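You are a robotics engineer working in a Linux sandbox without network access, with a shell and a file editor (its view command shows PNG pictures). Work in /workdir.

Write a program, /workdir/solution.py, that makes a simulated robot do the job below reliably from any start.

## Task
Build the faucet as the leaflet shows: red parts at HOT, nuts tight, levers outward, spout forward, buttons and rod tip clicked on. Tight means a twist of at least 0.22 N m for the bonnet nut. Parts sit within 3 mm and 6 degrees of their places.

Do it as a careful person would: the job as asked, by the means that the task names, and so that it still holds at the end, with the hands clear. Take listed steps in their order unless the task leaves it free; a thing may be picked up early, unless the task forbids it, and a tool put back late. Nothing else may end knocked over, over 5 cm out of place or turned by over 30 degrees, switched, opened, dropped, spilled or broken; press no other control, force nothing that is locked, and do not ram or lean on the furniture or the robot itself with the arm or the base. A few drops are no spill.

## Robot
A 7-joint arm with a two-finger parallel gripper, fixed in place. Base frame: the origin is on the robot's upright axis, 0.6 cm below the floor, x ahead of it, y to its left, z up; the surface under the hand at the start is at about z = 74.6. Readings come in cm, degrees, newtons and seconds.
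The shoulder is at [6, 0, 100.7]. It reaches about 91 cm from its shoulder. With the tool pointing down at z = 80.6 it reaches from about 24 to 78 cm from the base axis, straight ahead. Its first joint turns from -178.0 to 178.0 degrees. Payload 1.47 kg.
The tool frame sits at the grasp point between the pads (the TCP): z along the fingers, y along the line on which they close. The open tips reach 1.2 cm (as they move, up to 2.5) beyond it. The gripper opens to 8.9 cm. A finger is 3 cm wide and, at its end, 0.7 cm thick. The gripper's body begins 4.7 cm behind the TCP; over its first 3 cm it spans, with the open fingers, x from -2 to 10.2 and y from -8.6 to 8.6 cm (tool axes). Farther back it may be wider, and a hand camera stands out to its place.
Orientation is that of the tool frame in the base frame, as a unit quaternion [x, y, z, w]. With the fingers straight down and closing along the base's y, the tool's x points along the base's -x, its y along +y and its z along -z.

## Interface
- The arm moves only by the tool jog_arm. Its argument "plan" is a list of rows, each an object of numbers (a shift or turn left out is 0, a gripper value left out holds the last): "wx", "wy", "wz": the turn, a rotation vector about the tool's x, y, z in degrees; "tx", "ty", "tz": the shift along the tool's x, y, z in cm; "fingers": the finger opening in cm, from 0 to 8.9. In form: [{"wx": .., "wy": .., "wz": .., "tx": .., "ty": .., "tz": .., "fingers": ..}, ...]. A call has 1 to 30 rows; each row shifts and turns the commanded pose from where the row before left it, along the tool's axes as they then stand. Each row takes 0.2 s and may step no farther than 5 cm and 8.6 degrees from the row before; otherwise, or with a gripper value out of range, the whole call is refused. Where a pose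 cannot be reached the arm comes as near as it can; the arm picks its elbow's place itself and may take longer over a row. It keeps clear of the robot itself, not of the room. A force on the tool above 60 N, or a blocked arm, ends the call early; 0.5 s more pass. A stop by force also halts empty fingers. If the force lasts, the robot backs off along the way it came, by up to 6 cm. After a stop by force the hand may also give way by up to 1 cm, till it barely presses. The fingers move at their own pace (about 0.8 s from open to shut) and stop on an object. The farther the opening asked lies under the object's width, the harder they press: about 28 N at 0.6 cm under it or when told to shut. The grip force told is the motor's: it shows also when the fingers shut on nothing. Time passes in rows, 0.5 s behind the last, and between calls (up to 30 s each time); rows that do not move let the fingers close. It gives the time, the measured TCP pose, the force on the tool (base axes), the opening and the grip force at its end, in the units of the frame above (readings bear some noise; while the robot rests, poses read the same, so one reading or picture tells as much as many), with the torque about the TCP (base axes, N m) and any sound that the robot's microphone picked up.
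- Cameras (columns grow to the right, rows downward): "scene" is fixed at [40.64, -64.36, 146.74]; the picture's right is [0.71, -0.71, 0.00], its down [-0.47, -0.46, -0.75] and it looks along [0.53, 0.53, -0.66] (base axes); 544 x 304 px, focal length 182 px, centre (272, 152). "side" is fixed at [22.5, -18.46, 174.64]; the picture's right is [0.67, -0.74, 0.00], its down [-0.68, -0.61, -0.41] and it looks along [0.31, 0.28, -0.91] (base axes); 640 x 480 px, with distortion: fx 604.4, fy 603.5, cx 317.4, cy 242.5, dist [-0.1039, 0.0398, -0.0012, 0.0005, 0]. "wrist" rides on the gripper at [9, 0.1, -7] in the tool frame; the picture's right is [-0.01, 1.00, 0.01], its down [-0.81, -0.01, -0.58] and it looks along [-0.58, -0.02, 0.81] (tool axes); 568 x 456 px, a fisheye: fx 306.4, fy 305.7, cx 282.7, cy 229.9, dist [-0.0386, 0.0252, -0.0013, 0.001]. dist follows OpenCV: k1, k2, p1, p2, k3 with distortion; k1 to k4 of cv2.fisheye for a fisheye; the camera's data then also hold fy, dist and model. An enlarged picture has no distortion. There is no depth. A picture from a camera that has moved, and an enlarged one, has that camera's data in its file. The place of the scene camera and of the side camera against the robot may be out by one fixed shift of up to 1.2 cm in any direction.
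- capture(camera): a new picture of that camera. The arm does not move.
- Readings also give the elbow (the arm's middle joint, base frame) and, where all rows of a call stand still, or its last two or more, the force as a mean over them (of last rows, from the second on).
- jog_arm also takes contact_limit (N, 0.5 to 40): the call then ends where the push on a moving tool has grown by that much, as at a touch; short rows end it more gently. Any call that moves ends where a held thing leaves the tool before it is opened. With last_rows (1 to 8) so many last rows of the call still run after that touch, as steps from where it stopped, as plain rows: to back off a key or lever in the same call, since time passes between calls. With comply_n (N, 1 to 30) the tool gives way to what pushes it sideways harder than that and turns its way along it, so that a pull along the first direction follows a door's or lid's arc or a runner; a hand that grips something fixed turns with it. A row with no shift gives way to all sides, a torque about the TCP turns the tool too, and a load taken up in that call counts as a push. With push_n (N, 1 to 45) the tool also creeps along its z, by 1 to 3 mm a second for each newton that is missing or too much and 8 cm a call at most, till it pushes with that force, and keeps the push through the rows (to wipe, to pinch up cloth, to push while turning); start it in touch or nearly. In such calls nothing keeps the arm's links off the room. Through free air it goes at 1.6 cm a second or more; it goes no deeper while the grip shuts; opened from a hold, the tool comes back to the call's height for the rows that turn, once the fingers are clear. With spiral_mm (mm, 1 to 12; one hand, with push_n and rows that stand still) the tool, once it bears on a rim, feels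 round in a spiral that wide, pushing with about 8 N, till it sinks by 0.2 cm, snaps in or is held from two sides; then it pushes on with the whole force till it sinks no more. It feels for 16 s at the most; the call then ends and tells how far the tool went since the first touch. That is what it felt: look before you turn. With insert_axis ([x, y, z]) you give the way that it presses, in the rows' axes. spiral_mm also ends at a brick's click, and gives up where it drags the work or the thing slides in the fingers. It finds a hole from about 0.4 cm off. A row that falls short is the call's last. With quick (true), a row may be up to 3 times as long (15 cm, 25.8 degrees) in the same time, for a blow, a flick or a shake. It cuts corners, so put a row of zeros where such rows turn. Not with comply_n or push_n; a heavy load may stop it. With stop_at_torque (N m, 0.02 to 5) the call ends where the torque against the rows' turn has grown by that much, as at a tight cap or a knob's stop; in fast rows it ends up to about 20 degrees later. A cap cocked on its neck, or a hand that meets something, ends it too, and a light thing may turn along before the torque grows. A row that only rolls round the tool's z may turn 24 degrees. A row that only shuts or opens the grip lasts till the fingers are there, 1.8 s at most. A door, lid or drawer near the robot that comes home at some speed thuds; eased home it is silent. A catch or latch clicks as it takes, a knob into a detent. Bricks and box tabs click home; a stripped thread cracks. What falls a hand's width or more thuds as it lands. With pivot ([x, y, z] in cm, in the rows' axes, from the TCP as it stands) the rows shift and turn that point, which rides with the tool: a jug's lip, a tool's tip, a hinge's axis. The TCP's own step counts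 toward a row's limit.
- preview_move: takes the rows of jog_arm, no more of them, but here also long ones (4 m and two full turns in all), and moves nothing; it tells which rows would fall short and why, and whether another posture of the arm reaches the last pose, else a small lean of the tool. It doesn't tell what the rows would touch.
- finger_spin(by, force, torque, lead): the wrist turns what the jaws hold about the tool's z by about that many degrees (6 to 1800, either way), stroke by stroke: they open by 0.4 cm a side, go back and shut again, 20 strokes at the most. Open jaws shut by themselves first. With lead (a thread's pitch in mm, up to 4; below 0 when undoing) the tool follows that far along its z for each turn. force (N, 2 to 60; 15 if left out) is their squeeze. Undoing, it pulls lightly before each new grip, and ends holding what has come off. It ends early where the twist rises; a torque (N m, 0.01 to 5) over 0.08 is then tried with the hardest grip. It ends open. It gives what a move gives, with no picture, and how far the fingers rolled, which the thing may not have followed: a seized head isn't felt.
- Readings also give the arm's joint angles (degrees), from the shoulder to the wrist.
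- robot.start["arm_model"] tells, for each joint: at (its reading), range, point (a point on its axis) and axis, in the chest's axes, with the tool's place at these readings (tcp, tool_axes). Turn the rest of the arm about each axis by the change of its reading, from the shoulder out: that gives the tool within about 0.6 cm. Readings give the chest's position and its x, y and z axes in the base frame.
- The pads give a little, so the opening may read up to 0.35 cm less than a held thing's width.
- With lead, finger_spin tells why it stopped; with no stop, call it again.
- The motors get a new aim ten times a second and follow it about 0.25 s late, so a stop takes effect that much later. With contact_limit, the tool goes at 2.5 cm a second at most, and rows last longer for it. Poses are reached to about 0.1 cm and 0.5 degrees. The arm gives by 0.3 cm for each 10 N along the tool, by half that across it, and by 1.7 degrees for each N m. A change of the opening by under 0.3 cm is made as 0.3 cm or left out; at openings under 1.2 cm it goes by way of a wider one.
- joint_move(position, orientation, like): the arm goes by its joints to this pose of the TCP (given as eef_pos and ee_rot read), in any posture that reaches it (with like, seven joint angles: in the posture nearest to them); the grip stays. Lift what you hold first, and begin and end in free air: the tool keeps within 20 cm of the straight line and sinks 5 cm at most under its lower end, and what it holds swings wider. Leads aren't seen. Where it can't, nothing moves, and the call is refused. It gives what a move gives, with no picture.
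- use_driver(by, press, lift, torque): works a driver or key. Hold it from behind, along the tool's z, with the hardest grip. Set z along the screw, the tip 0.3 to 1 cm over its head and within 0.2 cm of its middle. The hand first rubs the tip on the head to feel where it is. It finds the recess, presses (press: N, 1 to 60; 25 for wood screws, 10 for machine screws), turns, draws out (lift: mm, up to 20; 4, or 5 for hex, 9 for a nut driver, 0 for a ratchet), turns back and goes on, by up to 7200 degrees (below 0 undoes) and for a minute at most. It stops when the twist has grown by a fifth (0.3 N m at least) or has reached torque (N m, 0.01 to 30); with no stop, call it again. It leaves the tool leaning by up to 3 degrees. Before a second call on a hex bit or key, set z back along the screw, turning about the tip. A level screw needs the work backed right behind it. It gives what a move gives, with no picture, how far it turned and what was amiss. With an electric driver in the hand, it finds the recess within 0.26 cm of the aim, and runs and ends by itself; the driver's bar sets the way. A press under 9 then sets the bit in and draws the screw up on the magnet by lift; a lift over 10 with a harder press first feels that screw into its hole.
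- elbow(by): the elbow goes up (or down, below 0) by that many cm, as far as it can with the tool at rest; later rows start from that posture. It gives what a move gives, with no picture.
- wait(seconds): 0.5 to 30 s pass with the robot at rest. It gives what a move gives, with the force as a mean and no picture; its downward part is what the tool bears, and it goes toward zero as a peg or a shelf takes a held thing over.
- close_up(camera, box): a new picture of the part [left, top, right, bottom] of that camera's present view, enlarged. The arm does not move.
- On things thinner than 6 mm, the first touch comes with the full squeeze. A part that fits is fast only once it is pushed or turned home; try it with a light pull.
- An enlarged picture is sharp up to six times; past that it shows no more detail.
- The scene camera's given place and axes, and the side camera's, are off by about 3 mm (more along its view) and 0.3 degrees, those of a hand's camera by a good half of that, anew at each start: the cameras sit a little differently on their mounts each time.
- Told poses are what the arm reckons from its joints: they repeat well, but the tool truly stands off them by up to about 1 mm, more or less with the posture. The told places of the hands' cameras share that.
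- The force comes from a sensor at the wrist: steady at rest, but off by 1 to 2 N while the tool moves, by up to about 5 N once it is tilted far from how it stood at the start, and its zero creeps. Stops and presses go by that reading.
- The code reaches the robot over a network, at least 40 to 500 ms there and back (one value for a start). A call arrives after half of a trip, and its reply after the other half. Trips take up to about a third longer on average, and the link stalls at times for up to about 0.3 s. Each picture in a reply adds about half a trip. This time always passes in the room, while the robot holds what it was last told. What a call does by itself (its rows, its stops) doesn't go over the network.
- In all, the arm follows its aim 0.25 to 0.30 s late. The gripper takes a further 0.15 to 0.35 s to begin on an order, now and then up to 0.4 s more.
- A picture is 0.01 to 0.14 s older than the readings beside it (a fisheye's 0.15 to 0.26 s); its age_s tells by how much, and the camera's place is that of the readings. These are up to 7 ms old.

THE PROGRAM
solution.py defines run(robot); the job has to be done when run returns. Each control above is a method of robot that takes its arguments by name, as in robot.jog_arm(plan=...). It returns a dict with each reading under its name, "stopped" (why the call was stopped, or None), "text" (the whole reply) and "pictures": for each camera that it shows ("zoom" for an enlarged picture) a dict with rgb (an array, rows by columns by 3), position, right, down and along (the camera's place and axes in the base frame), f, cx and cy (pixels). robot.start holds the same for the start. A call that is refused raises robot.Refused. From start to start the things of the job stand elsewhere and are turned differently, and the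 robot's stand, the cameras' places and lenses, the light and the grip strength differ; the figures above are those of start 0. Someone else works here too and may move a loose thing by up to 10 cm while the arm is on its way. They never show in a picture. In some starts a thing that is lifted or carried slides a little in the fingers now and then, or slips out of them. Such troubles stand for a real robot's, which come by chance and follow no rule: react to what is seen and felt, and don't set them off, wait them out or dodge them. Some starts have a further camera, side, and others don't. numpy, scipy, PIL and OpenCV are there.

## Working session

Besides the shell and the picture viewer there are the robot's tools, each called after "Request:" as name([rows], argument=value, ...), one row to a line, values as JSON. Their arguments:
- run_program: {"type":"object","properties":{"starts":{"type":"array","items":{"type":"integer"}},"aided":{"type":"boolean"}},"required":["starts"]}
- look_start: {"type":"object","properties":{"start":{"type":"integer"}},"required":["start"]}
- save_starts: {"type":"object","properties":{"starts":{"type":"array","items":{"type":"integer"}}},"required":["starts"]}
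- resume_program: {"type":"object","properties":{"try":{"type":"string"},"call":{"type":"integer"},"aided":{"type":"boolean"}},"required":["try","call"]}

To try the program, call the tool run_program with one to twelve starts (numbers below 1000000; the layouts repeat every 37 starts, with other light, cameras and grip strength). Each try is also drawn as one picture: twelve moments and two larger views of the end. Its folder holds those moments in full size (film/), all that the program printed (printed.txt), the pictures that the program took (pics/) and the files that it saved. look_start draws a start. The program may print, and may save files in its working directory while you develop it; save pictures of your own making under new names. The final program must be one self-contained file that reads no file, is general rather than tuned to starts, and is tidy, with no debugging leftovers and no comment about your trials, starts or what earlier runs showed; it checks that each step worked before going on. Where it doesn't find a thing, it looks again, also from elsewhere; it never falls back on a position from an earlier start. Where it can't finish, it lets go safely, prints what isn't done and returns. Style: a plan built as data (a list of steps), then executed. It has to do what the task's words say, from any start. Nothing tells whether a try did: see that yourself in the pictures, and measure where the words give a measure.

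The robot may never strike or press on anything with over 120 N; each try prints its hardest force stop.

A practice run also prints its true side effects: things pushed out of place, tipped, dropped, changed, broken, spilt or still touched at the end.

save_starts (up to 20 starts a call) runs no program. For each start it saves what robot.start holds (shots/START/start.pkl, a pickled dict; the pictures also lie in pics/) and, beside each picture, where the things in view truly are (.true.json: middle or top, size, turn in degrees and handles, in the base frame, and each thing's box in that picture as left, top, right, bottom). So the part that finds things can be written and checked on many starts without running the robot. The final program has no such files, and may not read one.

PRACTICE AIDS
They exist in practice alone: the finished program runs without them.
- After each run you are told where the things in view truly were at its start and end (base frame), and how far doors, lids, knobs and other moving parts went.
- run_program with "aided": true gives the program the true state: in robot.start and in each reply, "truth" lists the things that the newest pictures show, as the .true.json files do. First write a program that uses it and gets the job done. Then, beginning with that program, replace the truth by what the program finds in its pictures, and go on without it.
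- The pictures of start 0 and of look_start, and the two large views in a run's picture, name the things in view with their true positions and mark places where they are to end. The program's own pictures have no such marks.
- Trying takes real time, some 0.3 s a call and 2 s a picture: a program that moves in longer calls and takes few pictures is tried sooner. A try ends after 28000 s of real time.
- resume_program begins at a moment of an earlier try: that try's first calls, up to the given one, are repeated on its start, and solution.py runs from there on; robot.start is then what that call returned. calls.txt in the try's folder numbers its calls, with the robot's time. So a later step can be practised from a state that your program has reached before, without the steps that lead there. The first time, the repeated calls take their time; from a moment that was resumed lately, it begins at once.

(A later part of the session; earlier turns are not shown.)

```bash
cd /workdir && sed -n 520,730p dev/h_job.py; cat dev/x3.py dev/x5.py dev/x2.py
```

```text
    def reach_for(self, thing, grasps, starts, goals):
        """The best move with a thing on the faucet; loose parts that are in its way are cleared away."""
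        for _ in range(3):
            move = self.surroundings(thing).best_move(grasps, starts, goals)
            if not move:
                break
            blockers = move.start.blockers + move.goal.blockers
            if not blockers:
                return move
            self.clear_away(blockers[0])
        raise Setback("the fingers can't get at it")

    def close_in(self, tool, opening):
        """Brings the open fingers round a thing on the faucet. Gives the force in free air."""
        self.bench.balked.append(tool)
        self.go(tool @ shift(-APPROACH * Z), opening)
        idle = self.arm.rest()
        if self.arm.feel(tool):
            raise Setback("the fingers met something on the way to it")
        self.bench.balked.pop()
        self.arm.trim(tool)
        return idle

    def tighten(self, part, nut):
        """Screws a nut down till it resists with more than the twist asked for."""
        arm = self.arm
        frames = nut.kind.alike(self.place_of(part, self.height_of(nut.frame)))
        move = self.reach_for(nut, pinches(0.9 * Z, 0.5, 3.36, leans=[0], offsets=[0]), frames, frames)
        idle = self.close_in(move.start.frame @ move.grasp.frame, 4.2)
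        for _ in range(3):
            reply = arm.call("finger_spin", by=1800, force=25, torque=SPIN_TORQUE, lead=2)
            trace("spin", self, reply)
            arm.rest()
            no_twist, twist = arm.state["torque"][2], 0.0
            arm.grip(0)
            arm.relax(idle)
            first = arm.aim
            for _ in range(12):
                if twist < PROOF_TORQUE:
                    arm.move(arm.aim @ turn(0.45 * Z))
                    twist = arm.state["torque"][2] - no_twist
                    trace("twist", twist)
            arm.grip(4.2)
            arm.move(first)
            if twist >= PROOF_TORQUE:
                self.finished.add(part.title)
                break
        self.withdraw()

    def click(self, part, thing):
        """Presses a part home with the shut fingertips."""
        arm = self.arm
        top = thing.kind.body.skin[:, 2].max()
        frames = thing.kind.alike(shift(moved(thing.frame, top * Z) - top * Z))
        move = self.reach_for(thing, pinches((top + 0.6) * Z, 0, 0, leans=[0], offsets=[0]), frames, frames)
        tool = move.start.frame @ move.grasp.frame
        self.go(tool, 0)
        idle, clicks = arm.rest(), arm.clicks
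        push = arm.sink(shift((part.place[2, 3] - self.height_of(thing.frame) - 2) * Z) @ tool, FIRM_PUSH, idle)
        trace("pressed", self, idle)
        proud = self.height_of(arm.tool) - fingertip(0) - top - part.place[2, 3]
        home = push > 0.6 * FIRM_PUSH and -0.25 < proud < (0.25 if push > 0.9 * FIRM_PUSH else 0.07)
        arm.relax(idle)
        self.withdraw()
        if home and arm.clicks == clicks and part.title not in self.finished:
            if part.host == "rod":
                self.turn_rod_over(part)
            else:
                self.finished.add(part.title)

    def take_off(self, part, up, rise):
        """Takes a fitted part off again, and sets it on the table with this side up."""
        thing = self.fitted[part.title]
        places = [shift(rise * Z) @ place for place in self.free_places(thing, up)]
        move = self.reach_for(thing, thing.kind.grasps, thing.kind.alike(thing.frame), places)
        trace("take", thing, move, [])
        self.pick(thing, move)
        self.record(part, None)
        self.set_down(move.goal)
        return thing

    def turn_rod_over(self, tip):
        """The tip catches on only one end of the rod: takes both off, and calls the other end the top."""
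        print(f"{tip.title}: it does not catch on this end of the rod")
        self.take_off(tip, Z, 0)
        rod = self.take_off(LIFT_ROD, X, 0.7)
        rod.frame = rod.frame @ shift(2 * ROD.middle) @ turn(180 * X)

    def straighten(self, part, thing):
        """Takes hold of a fitted part, and turns or tilts it on its post till it stands as it should."""
        arm, kind = self.arm, thing.kind
        goal = self.place_of(part, self.height_of(thing.frame))
        start = pose(goal[:3, :3], thing.frame[:3, 3]) if kind.lathed else pose(thing.frame[:3, :3], goal[:3, 3])
        grasps = [grasp._replace(frame=spin @ grasp.frame) for grasp in kind.grasps for spin in kind.alike(np.eye(4))]
        move = self.reach_for(thing, grasps, [start], [goal])
        trace("take", thing, move, [])
        idle = self.close_in(start @ move.grasp.frame, move.start.opening)
        arm.grip(0)
        for frame in line_of_poses(start, goal, 0.3, 4):
            arm.move(frame @ move.grasp.frame, step=0.3)
        arm.trim(goal @ move.grasp.frame)
        arm.relax(idle)
        arm.grip(move.goal.opening)
        self.withdraw()

    def reseat(self, part, thing):
        """Lifts off a part that has not gone home, and puts it on anew."""
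        kind = thing.kind
        move = self.reach_for(thing, kind.firm_grasps, kind.alike(thing.frame),
                              kind.alike(self.place_of(part, part.release)))
        trace("take", thing, move, [])
        self.pick(thing, move)
        self.record(part, None)
        self.insert(part, move.goal)

    def remedy(self, part, thing, strictness):
        """What a part that is seen on the faucet still needs, or None."""
        error = inverse(self.place_of(part)) @ thing.frame
        if angle_between(error[:3, 2], Z) > 5 and part.title not in self.finished:
            return self.reseat
        if part.finish and (part.title not in self.finished or error[2, 3] > 0.3):
            return getattr(self, part.finish)
        if error[2, 3] > 0.3 and part.title not in self.finished:
            return self.reseat
        turned = 0 if thing.kind.lathed else abs(heading(error[:3, 0])) / 6
        aside = length(error[:2, 3]) / 0.3 if part.host == "rod" else 0
        return self.straighten if max(turned, aside) * strictness > 1 else None

    def record(self, part, thing):
        """Notes what, if anything, is at a part's place."""
        old = self.fitted.pop(part.title, None)
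        self.bench.fixed = [other for other in self.bench.fixed if other is not old]
        if thing:
            self.fitted[part.title] = thing
            self.bench.fixed.append(thing)
            self.bench.loose = [other for other in self.bench.loose if not thing.matches(other)]

    def make_room(self, part):
        """Clears away the loose parts that would be hard to get at under this one."""
        kind = KINDS[part.kind]
        overhang = cKDTree(Thing(kind, self.place_of(part)).skin[:, :2])
        for thing in list(self.bench.loose):
            under = overhang.query(thing.skin[:, :2])[0].min() < 1.5
            if under and thing.kind.grasps and thing.kind is not kind and thing in self.bench.loose:
                self.clear_away(thing)

    def fit(self, part):
        """Works on a part till it is seen and felt to be as it should."""
        strictness = 1.8
        for attempt in range(self.ROUNDS):
            clicks = self.arm.clicks
            try:
                if attempt == 0:
                    self.make_room(part)
                thing = self.inspect(part) if part.title in self.brought else None
                self.record(part, thing)
                if not thing:
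                    self.finished.discard(part.title)
                    if attempt and part.host == "rod":
                        self.fit(LIFT_ROD)
                    stance = self.fetch(KINDS[part.kind], self.place_of(part, part.release))
                    self.brought.add(part.title)
                    self.insert(part, stance)
                elif remedy := self.remedy(part, thing, strictness):
                    trace("note", remedy.__name__)
                    strictness = max(1.1, strictness - 0.25 * (remedy == self.straighten))
                    remedy(part, thing)
                else:
                    thing.frame[2, 3] = self.place_of(part)[2, 3]
                    return self.finished.add(part.title)
            except Setback as setback:
                print(f"{part.title}: {setback}")
                self.recover()
            if part.finish == "click" and self.arm.clicks > clicks:
                self.finished.add(part.title)
        raise Impasse(f"the {part.title} could not be fitted")


# ---------------------------------------------------------------- the plan

Step = namedtuple("Step", "title action arguments")

PLAN = [
    Step("find the faucet and its parts", Fitter.look_over, ()),
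    *[Step(f"fit the {part.title}", Fitter.fit, (part,)) for part in PARTS],
    *[Step(f"check that the {part.title} still stands right", Fitter.fit, (part,))
      for part in PARTS if part.kind in ("rod tip", "spout", "handle")],
]


def run(robot):
    fitter, to_do = Fitter(Arm(robot)), list(PLAN)
    try:
        while to_do:
            to_do[0].action(fitter, *to_do[0].arguments)
            to_do.pop(0)
    except (Setback, Impasse) as trouble:
        print(f"Stopped: {trouble}.")
    try:
        fitter.stand_clear()
    except Setback as setback:
        print(f"The hand may not be clear: {setback}.")
    print(f"Not done: {'; '.join(step.title for step in to_do)}." if to_do else "The faucet is built.")
def trace(what,*a):
    out=what
    if what=='sighted': th,fr,sh,hid=a; out+=f' {th.kind.name} d{fr[:3,3]-th.frame[:3,3]} {sh:.2f} {"HID" if hid else ""}'
    if what=='hold': h,k,s,sl,ss=a; out+=f' kept{k[:3,3]-h[:3,3]}{turn_of(k@inverse(h)).round(1)} {s:.2f} slid{sl[:3,3]-h[:3,3]}{turn_of(sl@inverse(h)).round(1)} {ss:.2f}'
    if what=='take': th,m,b=a; out+=f' {th.kind.name} sc{th.score:.2f} s{th.side} @{moved(inverse(ST["F"]),th.middle).round(1)} cost {m.grasp.cost:.1f}+{m.start.cost:.1f}+{m.goal.cost:.1f} lean{angle_between(m.grasp.frame[:3,2],-Z):.0f} to{moved(inverse(ST["F"]),m.goal.frame[:3,3]).round()} {[x.kind.name for x in b]}'
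    if what=='host': th,fr,sh=a; out+=f' {th.kind.name} d{fr[:3,3]-th.frame[:3,3]} {sh:.2f}'
    if what in('sunk','spiral'): f,l,idle=a; out+=f' left {l:.2f} at{(inverse(ST["F"])@f.arm.tool@f.in_hand)[:3,3]} F{(f.arm.force-idle).round(0)}'
    if what=='inspect': f,st,th,sh,c=a; e=inverse(f.place_of(st))@th.frame; out+=f' d{e[:3,3]}{turn_of(e).round(1)} {sh:.2f} col{c:.2f}'
    if what=='spin': f,r=a; out+=f' {r.get("fingers rolled")} {r["stopped"]} z{f.height_of(f.arm.tool):.2f} '+str({k:v for k,v in r.items() if k not in STD})
    if what=='twist': out+=f' {a[0]:.2f}'
    if what=='pressed': f,idle=a; out+=f' tip z{f.height_of(f.arm.tool)-fingertip(0):.2f} F{(f.arm.force-idle).round(0)} clicks{f.arm.clicks} bend{(f.arm.tool-f.arm.aim)[:3,3]}'
    if what=='note': out=' '.join(map(str,a))
    open('trace.txt','a').write(f'[{len(LOG)}|{NC[0]}] {out}\n')
STD={'stopped','text','time_s','eef_pos','ee_rot','force','torque','grip_width','grasp_force','joint angles','elbow',"joints allow a turn about the tool's z of",'chest position','chest axes','pictures','truth','mean force','fingers rolled','strokes'}
NEG=True; ST={}; NC=[0]
_call=Arm.call
def _c(self,control,aim=None,**k):
    NC[0]+=1; b=(self.force,(self.tool-self.aim)[:3,3]); old=self.state
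    try: return _call(self,control,aim,**k)
    finally:
        r=self.state
        if r is not old and (r['stopped'] or r.get('heard')): trace('note','  !',control,(r['stopped'] or '')[:60],r.get('heard',''),np.array(r['force']),'w',r['grip_width'],'before',*b,'at',moved(inverse(ST.get('F',np.eye(4))),self.tool[:3,3]).round())
Arm.call=_c
_e2=Arm.enlarge
def _e(self,box): NC[0]+=1; return _e2(self,box)
Arm.enlarge=_e
import builtins
def print(*a): 'TEST' in a[0] or builtins.print(*a); trace('note','PRINT',*a)
RESUME=None; LAST=99; DROP=0
def snapshot(f):
    b=f.bench; a=f.arm
    return dict(t=a.state['time_s'],leaf=[(t.frame,t.kind.body.solids[0][0].core[1]*2) for t in b.fixed if t.kind.name=='leaflet'],fitted={k:(t.kind.name,t.frame.copy()) for k,t in f.fitted.items()},loose=[(t.kind.name,t.frame.copy()) for t in b.loose],table=np.packbits(b.table),mount=a.mount,aim=a.aim.copy(),upset=[k.name for k in b.upset])
_pick=Handler.pick; DROPPED=set()
def _p(self,thing,move):
    _pick(self,thing,move); a=self.arm
    rng=np.random.default_rng(int(a.state['time_s']*10))
    if TAG[0] not in DROPPED:
        DROPPED.add(TAG[0])
        if rng.random()<DROP:
            a.move(a.linkage.raised(a.aim,7)); d=unit((self.bench.faucet[:3,3]+8*self.bench.faucet[:3,0]-a.tool[:3,3])*[1,1,0])
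            try: a.slide(shift(8*d)@a.aim,step=rng.uniform(2.5,4.5),opening=a.opening+2,settle=3)
            except Setback: pass
            a.move(a.linkage.raised(a.aim,3)); a.grip(0); raise Setback('TEST DROP')
Handler.pick=_p
PULL=FLIP=False
def flip(f,part):
    kind=KINDS['rod']; a=f.arm; b=f.bench; place=f.place_of(part); goals=kind.alike(place); FL=shift(7.2*Z)@turn(180*X)
    th=f.locate(kind,place[:3,3]); S=f.surroundings(th)
    on=sorted(filter(None,[S.best_move(kind.firm_grasps,[p],goals) for p in f.free_places(th,X)]),key=lambda m:m.cost)
    lie=[shift(.7*Z)@p for q in f.free_places(th,X) for p in [q]]
    m=S.best_move(kind.grasps,kind.alike(th.frame),lie); f.pick(th,m); f.set_down(m.goal); b.upset.clear()
    th.frame[2,3]=b.level+.3; th.settle(f.look_about(th.middle,6)); trace('note','lying',th.frame)
    for z in (0,7.2):
        p=moved(th.frame,z*Z); sw=wrapped(2*(heading(th.frame[:3,2])+90-a.linkage.bearing(p)))/2
        f.go(a.viewpoint(p,16,sw),WIDEST); a.look(p,.8); a.look(th.skin,.5)
    th.frame=th.frame@FL; S=f.surroundings(th)
    m=S.best_move(kind.firm_grasps,kind.alike(th.frame),goals)
    if not m:
        m=S.best_move(kind.grasps,kind.alike(th.frame),[on[0].start.frame]); f.pick(th,m); f.set_down(m.goal); b.upset.clear(); th.frame[2,3]=b.level+.3; th.settle(f.look_about(th.middle,6))
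        m=f.surroundings(th).best_move(kind.firm_grasps,kind.alike(th.frame),goals)
    f.pick(th,m); f.brought.add(part.title); f.insert(part,m.goal); trace('note',[t for t in a.robot.capture(camera='wrist').get('truth',[]) if 'rod' in str(t)])
def pull(f):
    th=f.fitted['rod tip']; a=f.arm; m=f.reach_for(th,th.kind.firm_grasps,th.kind.alike(th.frame),th.kind.alike(th.frame))
    idle=f.close_in(m.start.frame@m.grasp.frame,m.start.opening); a.grip(0); a.relax(idle); a.look(f.fitted['lift rod'].skin,2)
    for k in range(6): a.move(shift(.22*Z)@a.aim); trace('note','pull',f.height_of(a.tool),a.rest()-idle)
    a.look(f.fitted['lift rod'].skin,2); a.feel(shift(-1.3*Z)@a.aim); a.grip(3); f.withdraw()
def run(robot):
  t0=time.time(); first=1
  try:
    if RESUME:
        now=robot.start if 'eef_pos' in robot.start else robot.wait(seconds=.5); _,R,first,extra=min(RESUME,key=lambda r:abs(r[0]-now['time_s'])); exec(extra,globals()); ST.update(R); S=R['snaps'][first]
        class Stub: start=R['start']
        arm=Arm(Stub); arm.robot=robot; arm.state=now; arm.aim=arm.tool; arm.mounts=[S['mount']]*50; arm.mount_error=R['fix']
        f=Fitter(arm); f.hot=R['hot']; b=f.bench=Bench(R['F']); n=len(b.cells); b.table=np.unpackbits(S['table'])[:n*n].reshape(n,n)>0; b.upset={KINDS[k] for k in S['upset']}
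        f.fitted={t:Thing(KINDS[k],fr) for t,(k,fr) in S['fitted'].items()}; f.finished=set(f.fitted); f.brought=set(f.fitted)
        b.fixed+=[Thing(Kind('leaflet',leaflet_body(w)),fr) for fr,w in S['leaf']]+list(f.fitted.values()); b.loose=[Thing(KINDS[k],fr) for k,fr in S['loose']]
    else:
        ST['start']={**robot.start,'pictures':{'wrist':{**robot.start['pictures']['wrist'],'rgb':np.zeros((456,568,1),'uint8')}}}; ST['snaps']={}
        arm=Arm(robot); f=Fitter(arm); TAG[0]='survey'; f.look_over(); F=f.bench.faucet; ST.update(F=F,hot=f.hot,fix=arm.mount_error)
        trace('note','faucet',F[:3,3],heading(F[:3,0]),f.hot,' '.join(f'{t.kind.name[:7]} {t.score:.2f}' for t in f.bench.loose))
    for k,st in list(enumerate(PLAN))[first:LAST]:
        part=st.arguments[0]; TAG[0]=st.title; arm.rest(); trace('note','=====',k,part.title if k<16 else 'final',arm.state['time_s'],round(time.time()-t0),round(time.process_time())); ST['snaps'][k]=snapshot(f)
        if FLIP and k==8: flip(f,part)
        if NEG and k<16: f.inspect(part)
        f.fit(part)
    if PULL: pull(f)
    arm.rest(); ST['snaps'][k+1]=snapshot(f); f.stand_clear(); print('done')
  except (Setback,Impasse) as e: print('FAILED',e); f.stand_clear()
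  finally: pickle.dump(LOG,open('log.pkl','wb')); pickle.dump(ST,open('info.pkl','wb'))
NEG=False
import pickle,time
np.set_printoptions(precision=2,suppress=True,linewidth=170)
LOG=[]; TAG=['']
_enl=Arm.enlarge
def _enlarge(self,box):
    v=_enl(self,box)
    LOG.append((TAG[0],dict(rgb=cv2.imencode('.jpg',v.rgb,[1,97])[1],position=v.told[:3,3],right=v.told[:3,0],down=v.told[:3,1],along=v.told[:3,2],f=v.f,cx=v.centre[0]+.5,cy=v.centre[1]+.5),v.tool[:3,3],v.tool[:3,:3],v.opening,None)); return v
Arm.enlarge=_enlarge
```

```bash
cd /workdir && cat dev/f_bench.py dev/g_grasp.py
```

```text
# ---------------------------------------------------------------- the kinds of things

# frame: the tool's pose in the thing's frame; firm: whether it is good enough to fit the thing.
Grasp = namedtuple("Grasp", "frame width cost firm")


def both_ways(*values):
    return [sign * value for value in values for sign in (1, -1)]


def pinches(centre, depth, width, spins=(0,), leans=(0, *both_ways(15, 30, 45)), offsets=(0, *both_ways(0.6, 1.1)),
            cost=0.0, at=np.eye(4), firm=True):
    """Grasps that close across a thing's z axis, with the fingertips so deep past a centre."""
    return [Grasp(at @ pointing_down(centre, spin, lean) @ shift([offset, 0, depth - fingertip(width)]), width,
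                  cost + abs(abs(lean) - abs(leans[0])) / 20 + 2 * offset ** 2, firm)
            for spin in spins for lean in leans for offset in offsets]


def side_pinches(centre, depth, width, spins=(0,), firm=True):
    """Grasps for a thing that has fallen over."""
    leans = (*both_ways(90, 75, 60, 45, 105, 120, 135, 150), 180)
    return pinches(centre, depth, width, spins, leans, (0, *both_ways(0.6, 1.2)), 5.0, firm=firm)


class Kind:
    """A sort of thing: its shape, its telling colours and the least score that finds it.

    ups are the directions of its frame that point up as it is laid out, and falls those that may
    do so once it has fallen over. A lathed thing is the same all round its z axis.
    """

    def __init__(self, name, body, marks=(), least=0.0, grasps=(), count=1, lathed=True, ups=(Z,), falls=()):
        self.name, self.body, self.marks, self.least = name, body, marks, least
        self.grasps = sorted(filter(self.shuts_on, grasps), key=lambda grasp: grasp.cost)
        self.firm_grasps = [grasp for grasp in self.grasps if grasp.firm]
        self.count, self.lathed, self.ups, self.sides = count, lathed, unit(ups), unit([*ups, *falls])

    def shuts_on(self, grasp):
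        """Whether no wider part of the thing keeps the fingers from the grasp."""
        opening = grasp.width + 0.2
        return hand_gaps(moved(inverse(grasp.frame), self.body.skin[::3]), opening, opening).min() > 0

    def rests(self, up):
        """Its poses on a level surface with this side up, all round, with its middle over the origin."""
        tilt = turn(180 * X) if up[2] < -0.99 else swing(up, Z)
        skin = moved(tilt, self.body.skin)
        anchor = skin[length((skin - skin.mean(0))[:, :2]).argmin()]
        count = 1 if self.lathed and abs(up[2]) > 0.99 else int(np.clip(8 * self.body.radius, 16, 60))
        return [turn(360 * k / count * Z) @ shift([-anchor[0], -anchor[1], -skin[:, 2].min()]) @ tilt
                for k in range(count)]

    def alike(self, frame, step=15):
        """The poses in which it lies just as in this one."""
        return [frame @ turn(spin * Z) for spin in (range(0, 360, step) if self.lathed else [0])]


def hoop(radius, z):
    return circle(6) * radius + z * Z


PLATE_GRASPS = [grasp for y in (0, *both_ways(2.5, 5, 6.3)) for grasp in
                pinches([0.71, y, 1.0], 0.6, 5.8, (90, -90), (0, 10, -10), [0], abs(y) / 2)]
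HANDLE_GRASPS = (pinches(3.0 * Z, 0.9, 4.3, (0, 180), offsets=[0])
                 + pinches(3.0 * Z, 0.9, 4.3, both_ways(35, 145), offsets=[0], cost=0.5)
                 + pinches([3.6, 0, 5.1], 0.7, 1.4, (0, 180), offsets=[0], cost=7, firm=False)
                 + side_pinches(2.6 * Z, 0.9, 4.3, both_ways(102, 78)))
SPOUT_GRASPS = (pinches(6.8 * Z, 0.65, 1.9, (90, -90), both_ways(52, 44, 60, 68), both_ways(0.8))
                + pinches(5.9 * Z, 0.65, 1.9, (90, -90), both_ways(90, 75, 105, 120, 135), (0, *both_ways(0.8)))
                + pinches([-4, 0, 11.16], 0.9, 1.9, (0, 180), [0], [0], firm=False))
for station in (25, 55, 85, 115, 145):
    on_bend = shift([-4, 0, 7.16]) @ turn(-station * Y)
    SPOUT_GRASPS += pinches(3.8 * X, 0.65, 2.3, (90, -90), both_ways(90), [0], station / 40, on_bend, station < 130)
    SPOUT_GRASPS += pinches(3.95 * X, 0.5, 2.0, (90, -90), both_ways(62, 118, 48, 132), (1, -1), 3, on_bend, False)
CARTRIDGE_GRASPS = (pinches(2.6 * Z, 0.45, 1.46) + side_pinches(2.5 * Z, 0.55, 1.46) + side_pinches(2.4 * Z, 0.3, 1.46)
                    + pinches(1.8 * Z, 0.7, 2.3, cost=0.5, firm=False) + side_pinches(1.8 * Z, 0.5, 2.3, firm=False))
BUTTON_GRASPS = pinches(1.05 * Z, 0.3, 1.9) + side_pinches(1.15 * Z, 0.6, 1.9) + side_pinches(1.05 * Z, 0.3, 1.9)

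KINDS = {kind.name: kind for kind in [
    Kind("block", BLOCK, [("warm", lattice(ticks(9, 4.5), (-2.2, 2.2), [1.2]))], 0.27, lathed=False),
    Kind("cover plate", PLATE, [], 0.3, PLATE_GRASPS, lathed=False),
    Kind("handle", HANDLE, [], 0.26, HANDLE_GRASPS, 2, lathed=False, falls=[(-0.21, 1, 0), (-0.21, -1, 0), -Z]),
    Kind("spout", SPOUT, [], 0.2, SPOUT_GRASPS, lathed=False, ups=[(0.035, 1, -0.06), (0.035, -1, -0.06)]),
    Kind("nut", NUT, [("brass", hoop(1.25, 1.5))], 0.25,
         pinches(0.9 * Z, 0.5, 3.36) + side_pinches(0.8 * Z, 0.5, 3.36), 2, falls=[X, -Z]),
    Kind("ring", RING, [("pale", hoop(1.4, 0.85))], 0.22,
         pinches(0.5 * Z, 0.3, 3.32) + side_pinches(0.45 * Z, 0.5, 3.32), falls=[X]),
    *[Kind(f"{colour} cartridge", CARTRIDGE, [(colour, hoop(0.8, 1.9)), ("brass", hoop(0.1, 4.7))], 0.16,
           CARTRIDGE_GRASPS, falls=[X + 0.27 * Z, X - 0.27 * Z]) for colour in ("red", "blue")],
    *[Kind(f"{colour} button", BUTTON, [(colour, hoop(0.45, 1.3))], 0.25, BUTTON_GRASPS, falls=[X, -Z])
      for colour in ("red", "blue")],
    Kind("seat", SEAT, [("dark", hoop(0.35, 1.1))], 0.3,
         pinches(1.05 * Z, 0.3, 1.5) + side_pinches(1.05 * Z, 0.5, 1.5), 2, falls=[X]),
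    Kind("rod tip", ROD_TIP, [("steel", hoop(0.25, 1.7))], 0.22,
         pinches(0.9 * Z, 0.5, 1.6) + side_pinches(0.8 * Z, 0.5, 1.6) + side_pinches(0.4 * Z, 0.25, 1.6),
         falls=[X, -Z]),
    Kind("rod", ROD, [], 0.22, pinches(6.4 * Z, 0.7, 0.6) + side_pinches(6.4 * Z, 0.21, 0.6), falls=[X]),
]}
# Large things are looked for first; the kinds of one group may be taken for each other.
RIVALS = [list(KINDS.values())[a:b] for a, b in ((0, 1), (1, 2), (2, 3), (3, 4), (4, 10), (10, 13))]


class Thing:
    def __init__(self, kind, frame):
        self.kind, self.frame, self.score = kind, frame, 0.0

    @property
    def skin(self):
        return moved(self.frame, self.kind.body.skin)

    @property
    def middle(self):
        return moved(self.frame, self.kind.body.middle)

    @property
    def side(self):
        """Which of its kind's sides is up."""
        x, y, z = self.frame[2, :3]
        return np.argmax(self.kind.sides @ ([np.hypot(x, y), 0, z] if self.kind.lathed else [x, y, z]))

    @property
    def play(self):
        """Whether it may lie a little tilted, and whether its turn about the upright shows."""
        body, lying = self.kind.body, abs(self.frame[2, 2]) < 0.9
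        return body is PLATE or lying and body in (CARTRIDGE, HANDLE, SPOUT), lying or not self.kind.lathed

    def matches(self, other):
        """Whether the other one is this thing, lying as it does."""
        return (self.kind is other.kind and length(self.middle - other.middle) < 0.7
                and self.frame[:3, 2] @ other.frame[:3, 2] > 0.9)

    def cover(self, views):
        """Keeps other things from being found in or behind this one."""
        points = self.skin[self.kind.body.skin[:, 2] > 1.3] if self.kind.body is BLOCK else self.skin
        for view in views:
            view.cover(points, max(0.25, self.kind.body.gap))

    def settle(self, views):
        """Moves the pose of this resting thing to where it best fits the views."""
        body, frame, middle = self.kind.body, self.frame, self.middle
        views = facing(views, middle)
        tilt, swivel = np.multiply(self.play, [4.0, 15 / body.radius])
        shifts = lattice(ticks(0.45, 0.15), ticks(0.45, 0.15), ticks(0.1 * tilt, 0.4))
        for step in [swivel * Z] + ([tilt * X, tilt * Y, swivel * Z] if tilt else []):
            frames = [nudged(frame, np.r_[0, 0, 0, k * step], middle) for k in ticks(2 * step.any(), 1)]
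            frame = best_fit(views, body, frames, shifts, 0.15)
        spread = [0.3, 0.3, 0.03 + 0.1 * tilt, tilt, tilt, swivel]
        self.frame, _ = refine(views, body, frame, spread, 0.15 + 0.03 * tilt)
        return self

    def rate(self, views):
        """Scores how well its edges and colours fit the views."""
        views, here = facing(views, self.middle), np.zeros((1, 3))
        self.score = (scan(views, self.kind.body, self.frame, here, 0.1)
                      * colour_match(views, self.kind.marks, self.frame, here) ** 0.5)[0]
        return self.score


def facing(views, point, most=4):
    """The views that show a point best."""
    showing = [view for view in views if view.frames(point, -view.scale(point))]
    return sorted(showing, key=lambda view: np.abs(view.pixels(point) / view.size - 0.5).max())[:most]


# ---------------------------------------------------------------- the table

class Bench:
    """What is known of the table and of the things on it."""

    CELL, HALF = 0.4, 76.0

    def __init__(self, faucet):
        self.faucet, self.level = faucet, faucet[2, 3] - DECK
        steps = ticks(self.HALF, self.CELL)
        self.cells = (lattice(steps, steps, [-DECK]) + faucet[:3, 3]).reshape(len(steps), -1, 3)
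        self.posts = Thing(Kind("posts", POSTS, lathed=False), faucet)
        self.fixed, self.loose = [Thing(Kind("stone", STONE), faucet), self.posts], []
        self.table = None
        self.last_seen = {}     # for each kind, where a thing of it went missing
        self.upset = set()      # the kinds of which a thing may have fallen over
        self.doubted = []       # the things that the fingers did not find where they seemed to be
        self.balked = []        # the tool poses in which taking hold went wrong
        self.rod_way = Z        # where the rod's top is taken to point; its two ends look alike

    def index(self, points):
        steps = np.rint((points[..., :2] - self.cells[0, 0, :2]) / self.CELL).astype(int).clip(0, len(self.cells) - 1)
        return steps[..., 0], steps[..., 1]

    def depth_in(self, region):
        """How far each cell lies inside a region."""
        return self.CELL * cv2.distanceTransform(np.uint8(region), cv2.DIST_L2, 5)

    def around(self, point, radius):
        return length((self.cells - point)[..., :2]) < radius

    def largest(self, region, neck):
        """The largest piece of a region, without what is narrower than the neck."""
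        _, labels = cv2.connectedComponents(np.uint8(self.depth_in(region) > neck / 2))
        return self.depth_in(labels != 1 + np.bincount(labels.ravel(), minlength=2)[1:].argmax()) <= neck / 2

    def heights(self):
        """For each cell, how high over the table the things there stand."""
        points = np.vstack([thing.skin for thing in self.fixed + self.loose])
        grid = np.zeros(self.cells.shape[:2], np.float32)
        np.maximum.at(grid, self.index(points), points[:, 2] - self.level)
        return grid

    def all_of(self, kind):
        return [thing for thing in self.loose if thing.kind is kind]

    def missing(self, kind):
        return sum(thing.kind is kind for thing in self.fixed + self.loose) < kind.count

    def chart(self, views):
        """Finds the free part of the table top, and the leaflet, by the table's colour."""
        near = moved(self.faucet, circle(60) * 17 - DECK * Z)
        colour = np.median(np.vstack([v.sample(v.chroma, near)[v.shows(near)] for v in views]), 0)
        alike = 0.035 + 0.25 * length(colour)
        bare = np.any([v.sample(length(v.chroma - colour) < alike, self.cells) for v in views], 0)
        bare = self.largest(cv2.medianBlur(np.uint8(bare), 5), 5)
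        seen = np.any([v.frames(self.cells) for v in views], 0)
        hull = cv2.convexHull(cv2.findNonZero(np.uint8(bare)))
        self.table = cv2.fillConvexPoly(np.zeros(bare.shape, np.uint8), hull, 1) > 0
        local = moved(inverse(self.faucet), self.cells)
        sheet = self.largest(self.table & seen & ~bare & (local[..., 0] > 14), 11)
        if sheet.sum() * self.CELL ** 2 > 150:
            self.add_leaflet(local[(self.depth_in(~sheet) < 4) & ~bare & (self.depth_in(~bare) < 0.7)])

    def add_leaflet(self, border):
        """Stands the leaflet on the straight front edge among these points of the faucet's frame."""
        def edge_at(yaw):
            points = moved(turn(-yaw * Z), border)
            beside = np.abs(points[:, :1] - points[:, 0]) < 0.45
            return points[beside[beside.sum(1).argmax()]]

        yaw = max(ticks(30, 0.5), key=lambda angle: len(edge_at(angle)))
        low, high = edge_at(yaw).min(0), edge_at(yaw).max(0)
        frame = self.faucet @ turn(yaw * Z) @ shift([low[0], (low[1] + high[1]) / 2, -DECK])
        self.fixed.append(Thing(Kind("leaflet", leaflet_body(high[1] - low[1])), frame))
        behind, aside, _ = np.moveaxis(moved(inverse(frame), self.cells), -1, 0)
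        self.table &= (behind < 0) | (np.abs(aside) - (high[1] - low[1]) / 2 > 0.4 * behind)

    def grounded(self, points):
        """The points, set down on the table, the block, the deck or the cover plate."""
        points = np.column_stack([points[:, :2], np.full(len(points), self.level)])
        for thing in self.fixed + self.loose:
            if thing.kind.body in (STONE, BLOCK, PLATE):
                slab, frame = thing.kind.body.solids[0]
                points[slab.contains(moved(inverse(thing.frame @ frame), points + 0.5 * Z)), 2] += slab.height
        return points

    def busy(self, views, region):
        """The cells of a region over which, at some height, the views agree in showing edges."""
        layers = self.cells[region] + np.array([0.8, 2.4, 4.0, 5.5])[:, None, None] * Z
        shown, edgy = 0, 0
        for view in views:
            seen = view.uncovered(layers)
            near = view.sample(view.from_edges, layers) * view.depth(layers) < 1.1 * view.f
            shown, edgy = shown + seen, edgy + (seen & near)
        grid = np.zeros(region.shape, bool)
        grid[region] = ((edgy > 0) & (edgy >= 0.75 * shown)).any(0)
        return grid

    def guesses(self, views, kind, up, busy, region):
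        """The likeliest poses in a region of a kind with one side up."""
        body, scored = kind.body, []
        stride = 2 if body.radius > 4 else 1
        spots = self.grounded(self.cells[::stride, ::stride][(busy & region)[::stride, ::stride]])
        for rest in (rest for rest in kind.rests(up) if body is not ROD or rest[:3, 2] @ self.rod_way > -0.2):
            footprint = moved(rest, body.skin[::len(body.skin) // 24])
            shifts = spots[busy[self.index(spots[:, None] + footprint)].mean(1) > 0.85]
            patches = np.round(shifts[:, :2] / 8) @ [1, 1000]
            for patch in np.unique(patches):
                group = shifts[patches == patch]
                centre = group.mean(0)
                frame, near = shift(centre) @ rest, facing(views, centre)
                scores = (scan(near, body, frame, group - centre, 0.55 * stride * self.CELL)
                          * colour_match(near, kind.marks, frame, group - centre) ** 0.5)
                scored += [(scores[k], shift(group[k]) @ rest)
                           for k in np.flatnonzero(scores > max(0.17, 0.6 * scores.max()))]
        kept = []
        for _, frame in sorted(scored, key=lambda guess: -guess[0]):
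            if len(kept) < kind.count + 2 and all(body.apart(frame, other) > 1.5 for other in kept):
                kept.append(frame)
        return kept

    def accept(self, views, things):
        """Takes those of these rival things as found that fit the views best, and well enough."""
        things = [thing for thing in things if sum(map(thing.matches, self.doubted)) < 2]
        while True:
            things = [t for t in things if self.missing(t.kind) and t.rate(views) > t.kind.least]
            if not things:
                return
            things.sort(key=lambda thing: thing.score)
            self.loose.append(things.pop())
            self.loose[-1].cover(views)

    def update(self, views, region):
        """Checks the known things of a region against new views, and looks there for the missing ones."""
        self.rod_way = next((t.frame[:3, 2] for t in self.loose if t.kind.body is ROD), self.rod_way)
        due = [t for t in self.loose if region[self.index(t.middle)]
               and max(view.shows(t.skin[::9]).mean() for view in views) > 0.7]
        self.loose = [thing for thing in self.loose if thing not in due]
        for thing in self.fixed + self.loose:
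            thing.cover(views)
        for rivals in RIVALS:
            self.accept(views, [t.settle(views) for t in due if t.kind in rivals and t.kind not in self.upset])
        inner, busy = region & (self.depth_in(self.table) > 0.8), self.table & (self.depth_in(~region) < 11)
        for rivals in RIVALS:
            wanted = [kind for kind in rivals if self.missing(kind)]
            if wanted:
                busy = self.busy(views, busy)
                found = [Thing(kind, frame) for kind in wanted for up in (kind.sides if kind in self.upset else kind.ups)
                         for frame in self.guesses(views, kind, up, busy, inner)]
                self.accept(views, [t.settle(views) for t in found + due if t.kind in wanted and t not in self.loose])
        self.last_seen.update({thing.kind: thing.middle for thing in due if thing not in self.loose})


# ---------------------------------------------------------------- choosing a grasp

Stance = namedtuple("Stance", "cost frame opening blockers")
Move = namedtuple("Move", "cost grasp start goal")
NO_STANCE = Stance(np.inf, None, 0.0, [])
APPROACH = 4.5


class Surroundings:
    """What the hand and a thing that it holds may run into. Loose parts can be cleared away, unless kept."""

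    TOUCH, ROOMY, BLOCKER = 0.1, 0.7, 12.0

    def __init__(self, linkage, bench, thing, kept=()):
        self.linkage, self.level, self.balked, self.body = linkage, bench.level, bench.balked, thing.kind.body
        self.things = [other for other in bench.fixed + bench.loose if other is not thing]
        self.movable = np.array([t in bench.loose and t not in kept and bool(t.kind.grasps) for t in self.things])
        clouds = [self.shaft(other) for other in self.things]
        self.points = np.vstack(clouds)
        self.owners = np.repeat(np.arange(len(clouds)), [len(cloud) for cloud in clouds])
        self._stances = {}

    def shaft(self, thing):
        """Points on a thing and under its overhangs."""
        skin = thing.skin
        if thing.kind.body not in (SPOUT, HANDLE):
            return skin
        under = np.vstack([skin[k::7] - k * Z for k in range(1, 9)])
        return np.vstack([skin, under[under[:, 2] > self.level]])

    def above(self, frame):
        """Which of the movable things overhang the thing in this pose."""
        middle = moved(frame, self.body.middle)
        near = self.movable[self.owners] & (self.points[:, 2] > middle[2])
        apart, _ = cKDTree(moved(frame, self.body.skin)[:, :2]).query(self.points[near, :2], distance_upper_bound=0.18)
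        return np.bincount(self.owners[near][np.isfinite(apart)], minlength=len(self.things)) > 3

    def stance(self, frame, grasp):
        """What it costs to have the hand in this grasp on the thing in this pose."""
        tool = frame @ grasp.frame
        heights = moved(tool, box_corners(hand_boxes(grasp.width)))[:, 2] - self.level
        headroom = heights[8 * FINGER_BOXES:].min()
        if heights.min() < min(0.19, grasp.width / 8) or headroom < 1.2:
            return NO_STANCE
        points = moved(inverse(tool), self.points)
        x, y, z = points.T
        near = (z < 3.3) & (np.abs(y) < 10) & (np.abs(x) < np.where(z < -1, 14, 2.3))
        points, owners, own = points[near], self.owners[near], moved(inverse(grasp.frame), self.body.skin[::3])
        best = NO_STANCE
        for play in (0.25, 0.5, 0.8):
            opening = grasp.width + 2 * play
            gaps = np.full(len(self.things), self.ROOMY)
            np.minimum.at(gaps, owners, hand_gaps(points, opening, grasp.width))
            cleared = self.movable & (gaps < self.TOUCH)
            if gaps[~cleared].min() < self.TOUCH:
                break
            least = min(gaps[~cleared].min(), hand_gaps(own, opening, opening).min())
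            cost = 4 * ramp(least, self.ROOMY, self.TOUCH) ** 2 + self.BLOCKER * cleared.sum() + 0.8 - play
            if least >= self.TOUCH and cost < best.cost:
                best = Stance(cost, frame, opening, [self.things[k] for k in np.flatnonzero(cleared)])
        angles = None if best is NO_STANCE else self.linkage.solve(tool)
        on_the_way = (shift(3.5 * Z) @ tool, tool @ shift(-(APPROACH + 1) * Z))
        if angles is None or any(self.linkage.solve(passed) is None for passed in on_the_way):
            return NO_STANCE
        balks = sum(length((tool - other)[:3, 3]) < 2 and length(turn_of(inverse(other) @ tool)) < 25
                    for other in self.balked)
        awkward = (angles[6] / 200) ** 2 + 6 * abs(tool[2, 1]) + 5 * ramp(headroom, 4, 1.2)
        return best._replace(cost=best.cost + awkward + balks ** 2)

    def best_stance(self, frames, grasp):
        key = np.array([*frames, grasp.frame]).tobytes()
        if key not in self._stances:
            self._stances[key] = min((self.stance(frame, grasp) for frame in frames), key=lambda stance: stance.cost)
        return self._stances[key]

    def best_move(self, grasps, starts, goals):
        """The cheapest way to take the thing from one of the starts to one of the goals, or None."""
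        best = Move(np.inf, None, None, None)
        for grasp in grasps:
            if grasp.cost + 1.5 > best.cost:
                break
            start = self.best_stance(starts, grasp)
            if grasp.cost + start.cost < best.cost:
                goal = self.best_stance(goals, grasp)
                if grasp.cost + goal.cost + start.cost < best.cost:
                    best = Move(grasp.cost + goal.cost + start.cost, grasp, start, goal)
        return best if best.grasp else None

    def blockers(self, move):
        """The things that have to be cleared away for a move."""
        overhanging = np.flatnonzero(self.above(move.start.frame) | self.above(move.goal.frame))
        return [self.things[k] for k in overhanging] + move.start.blockers + move.goal.blockers
```

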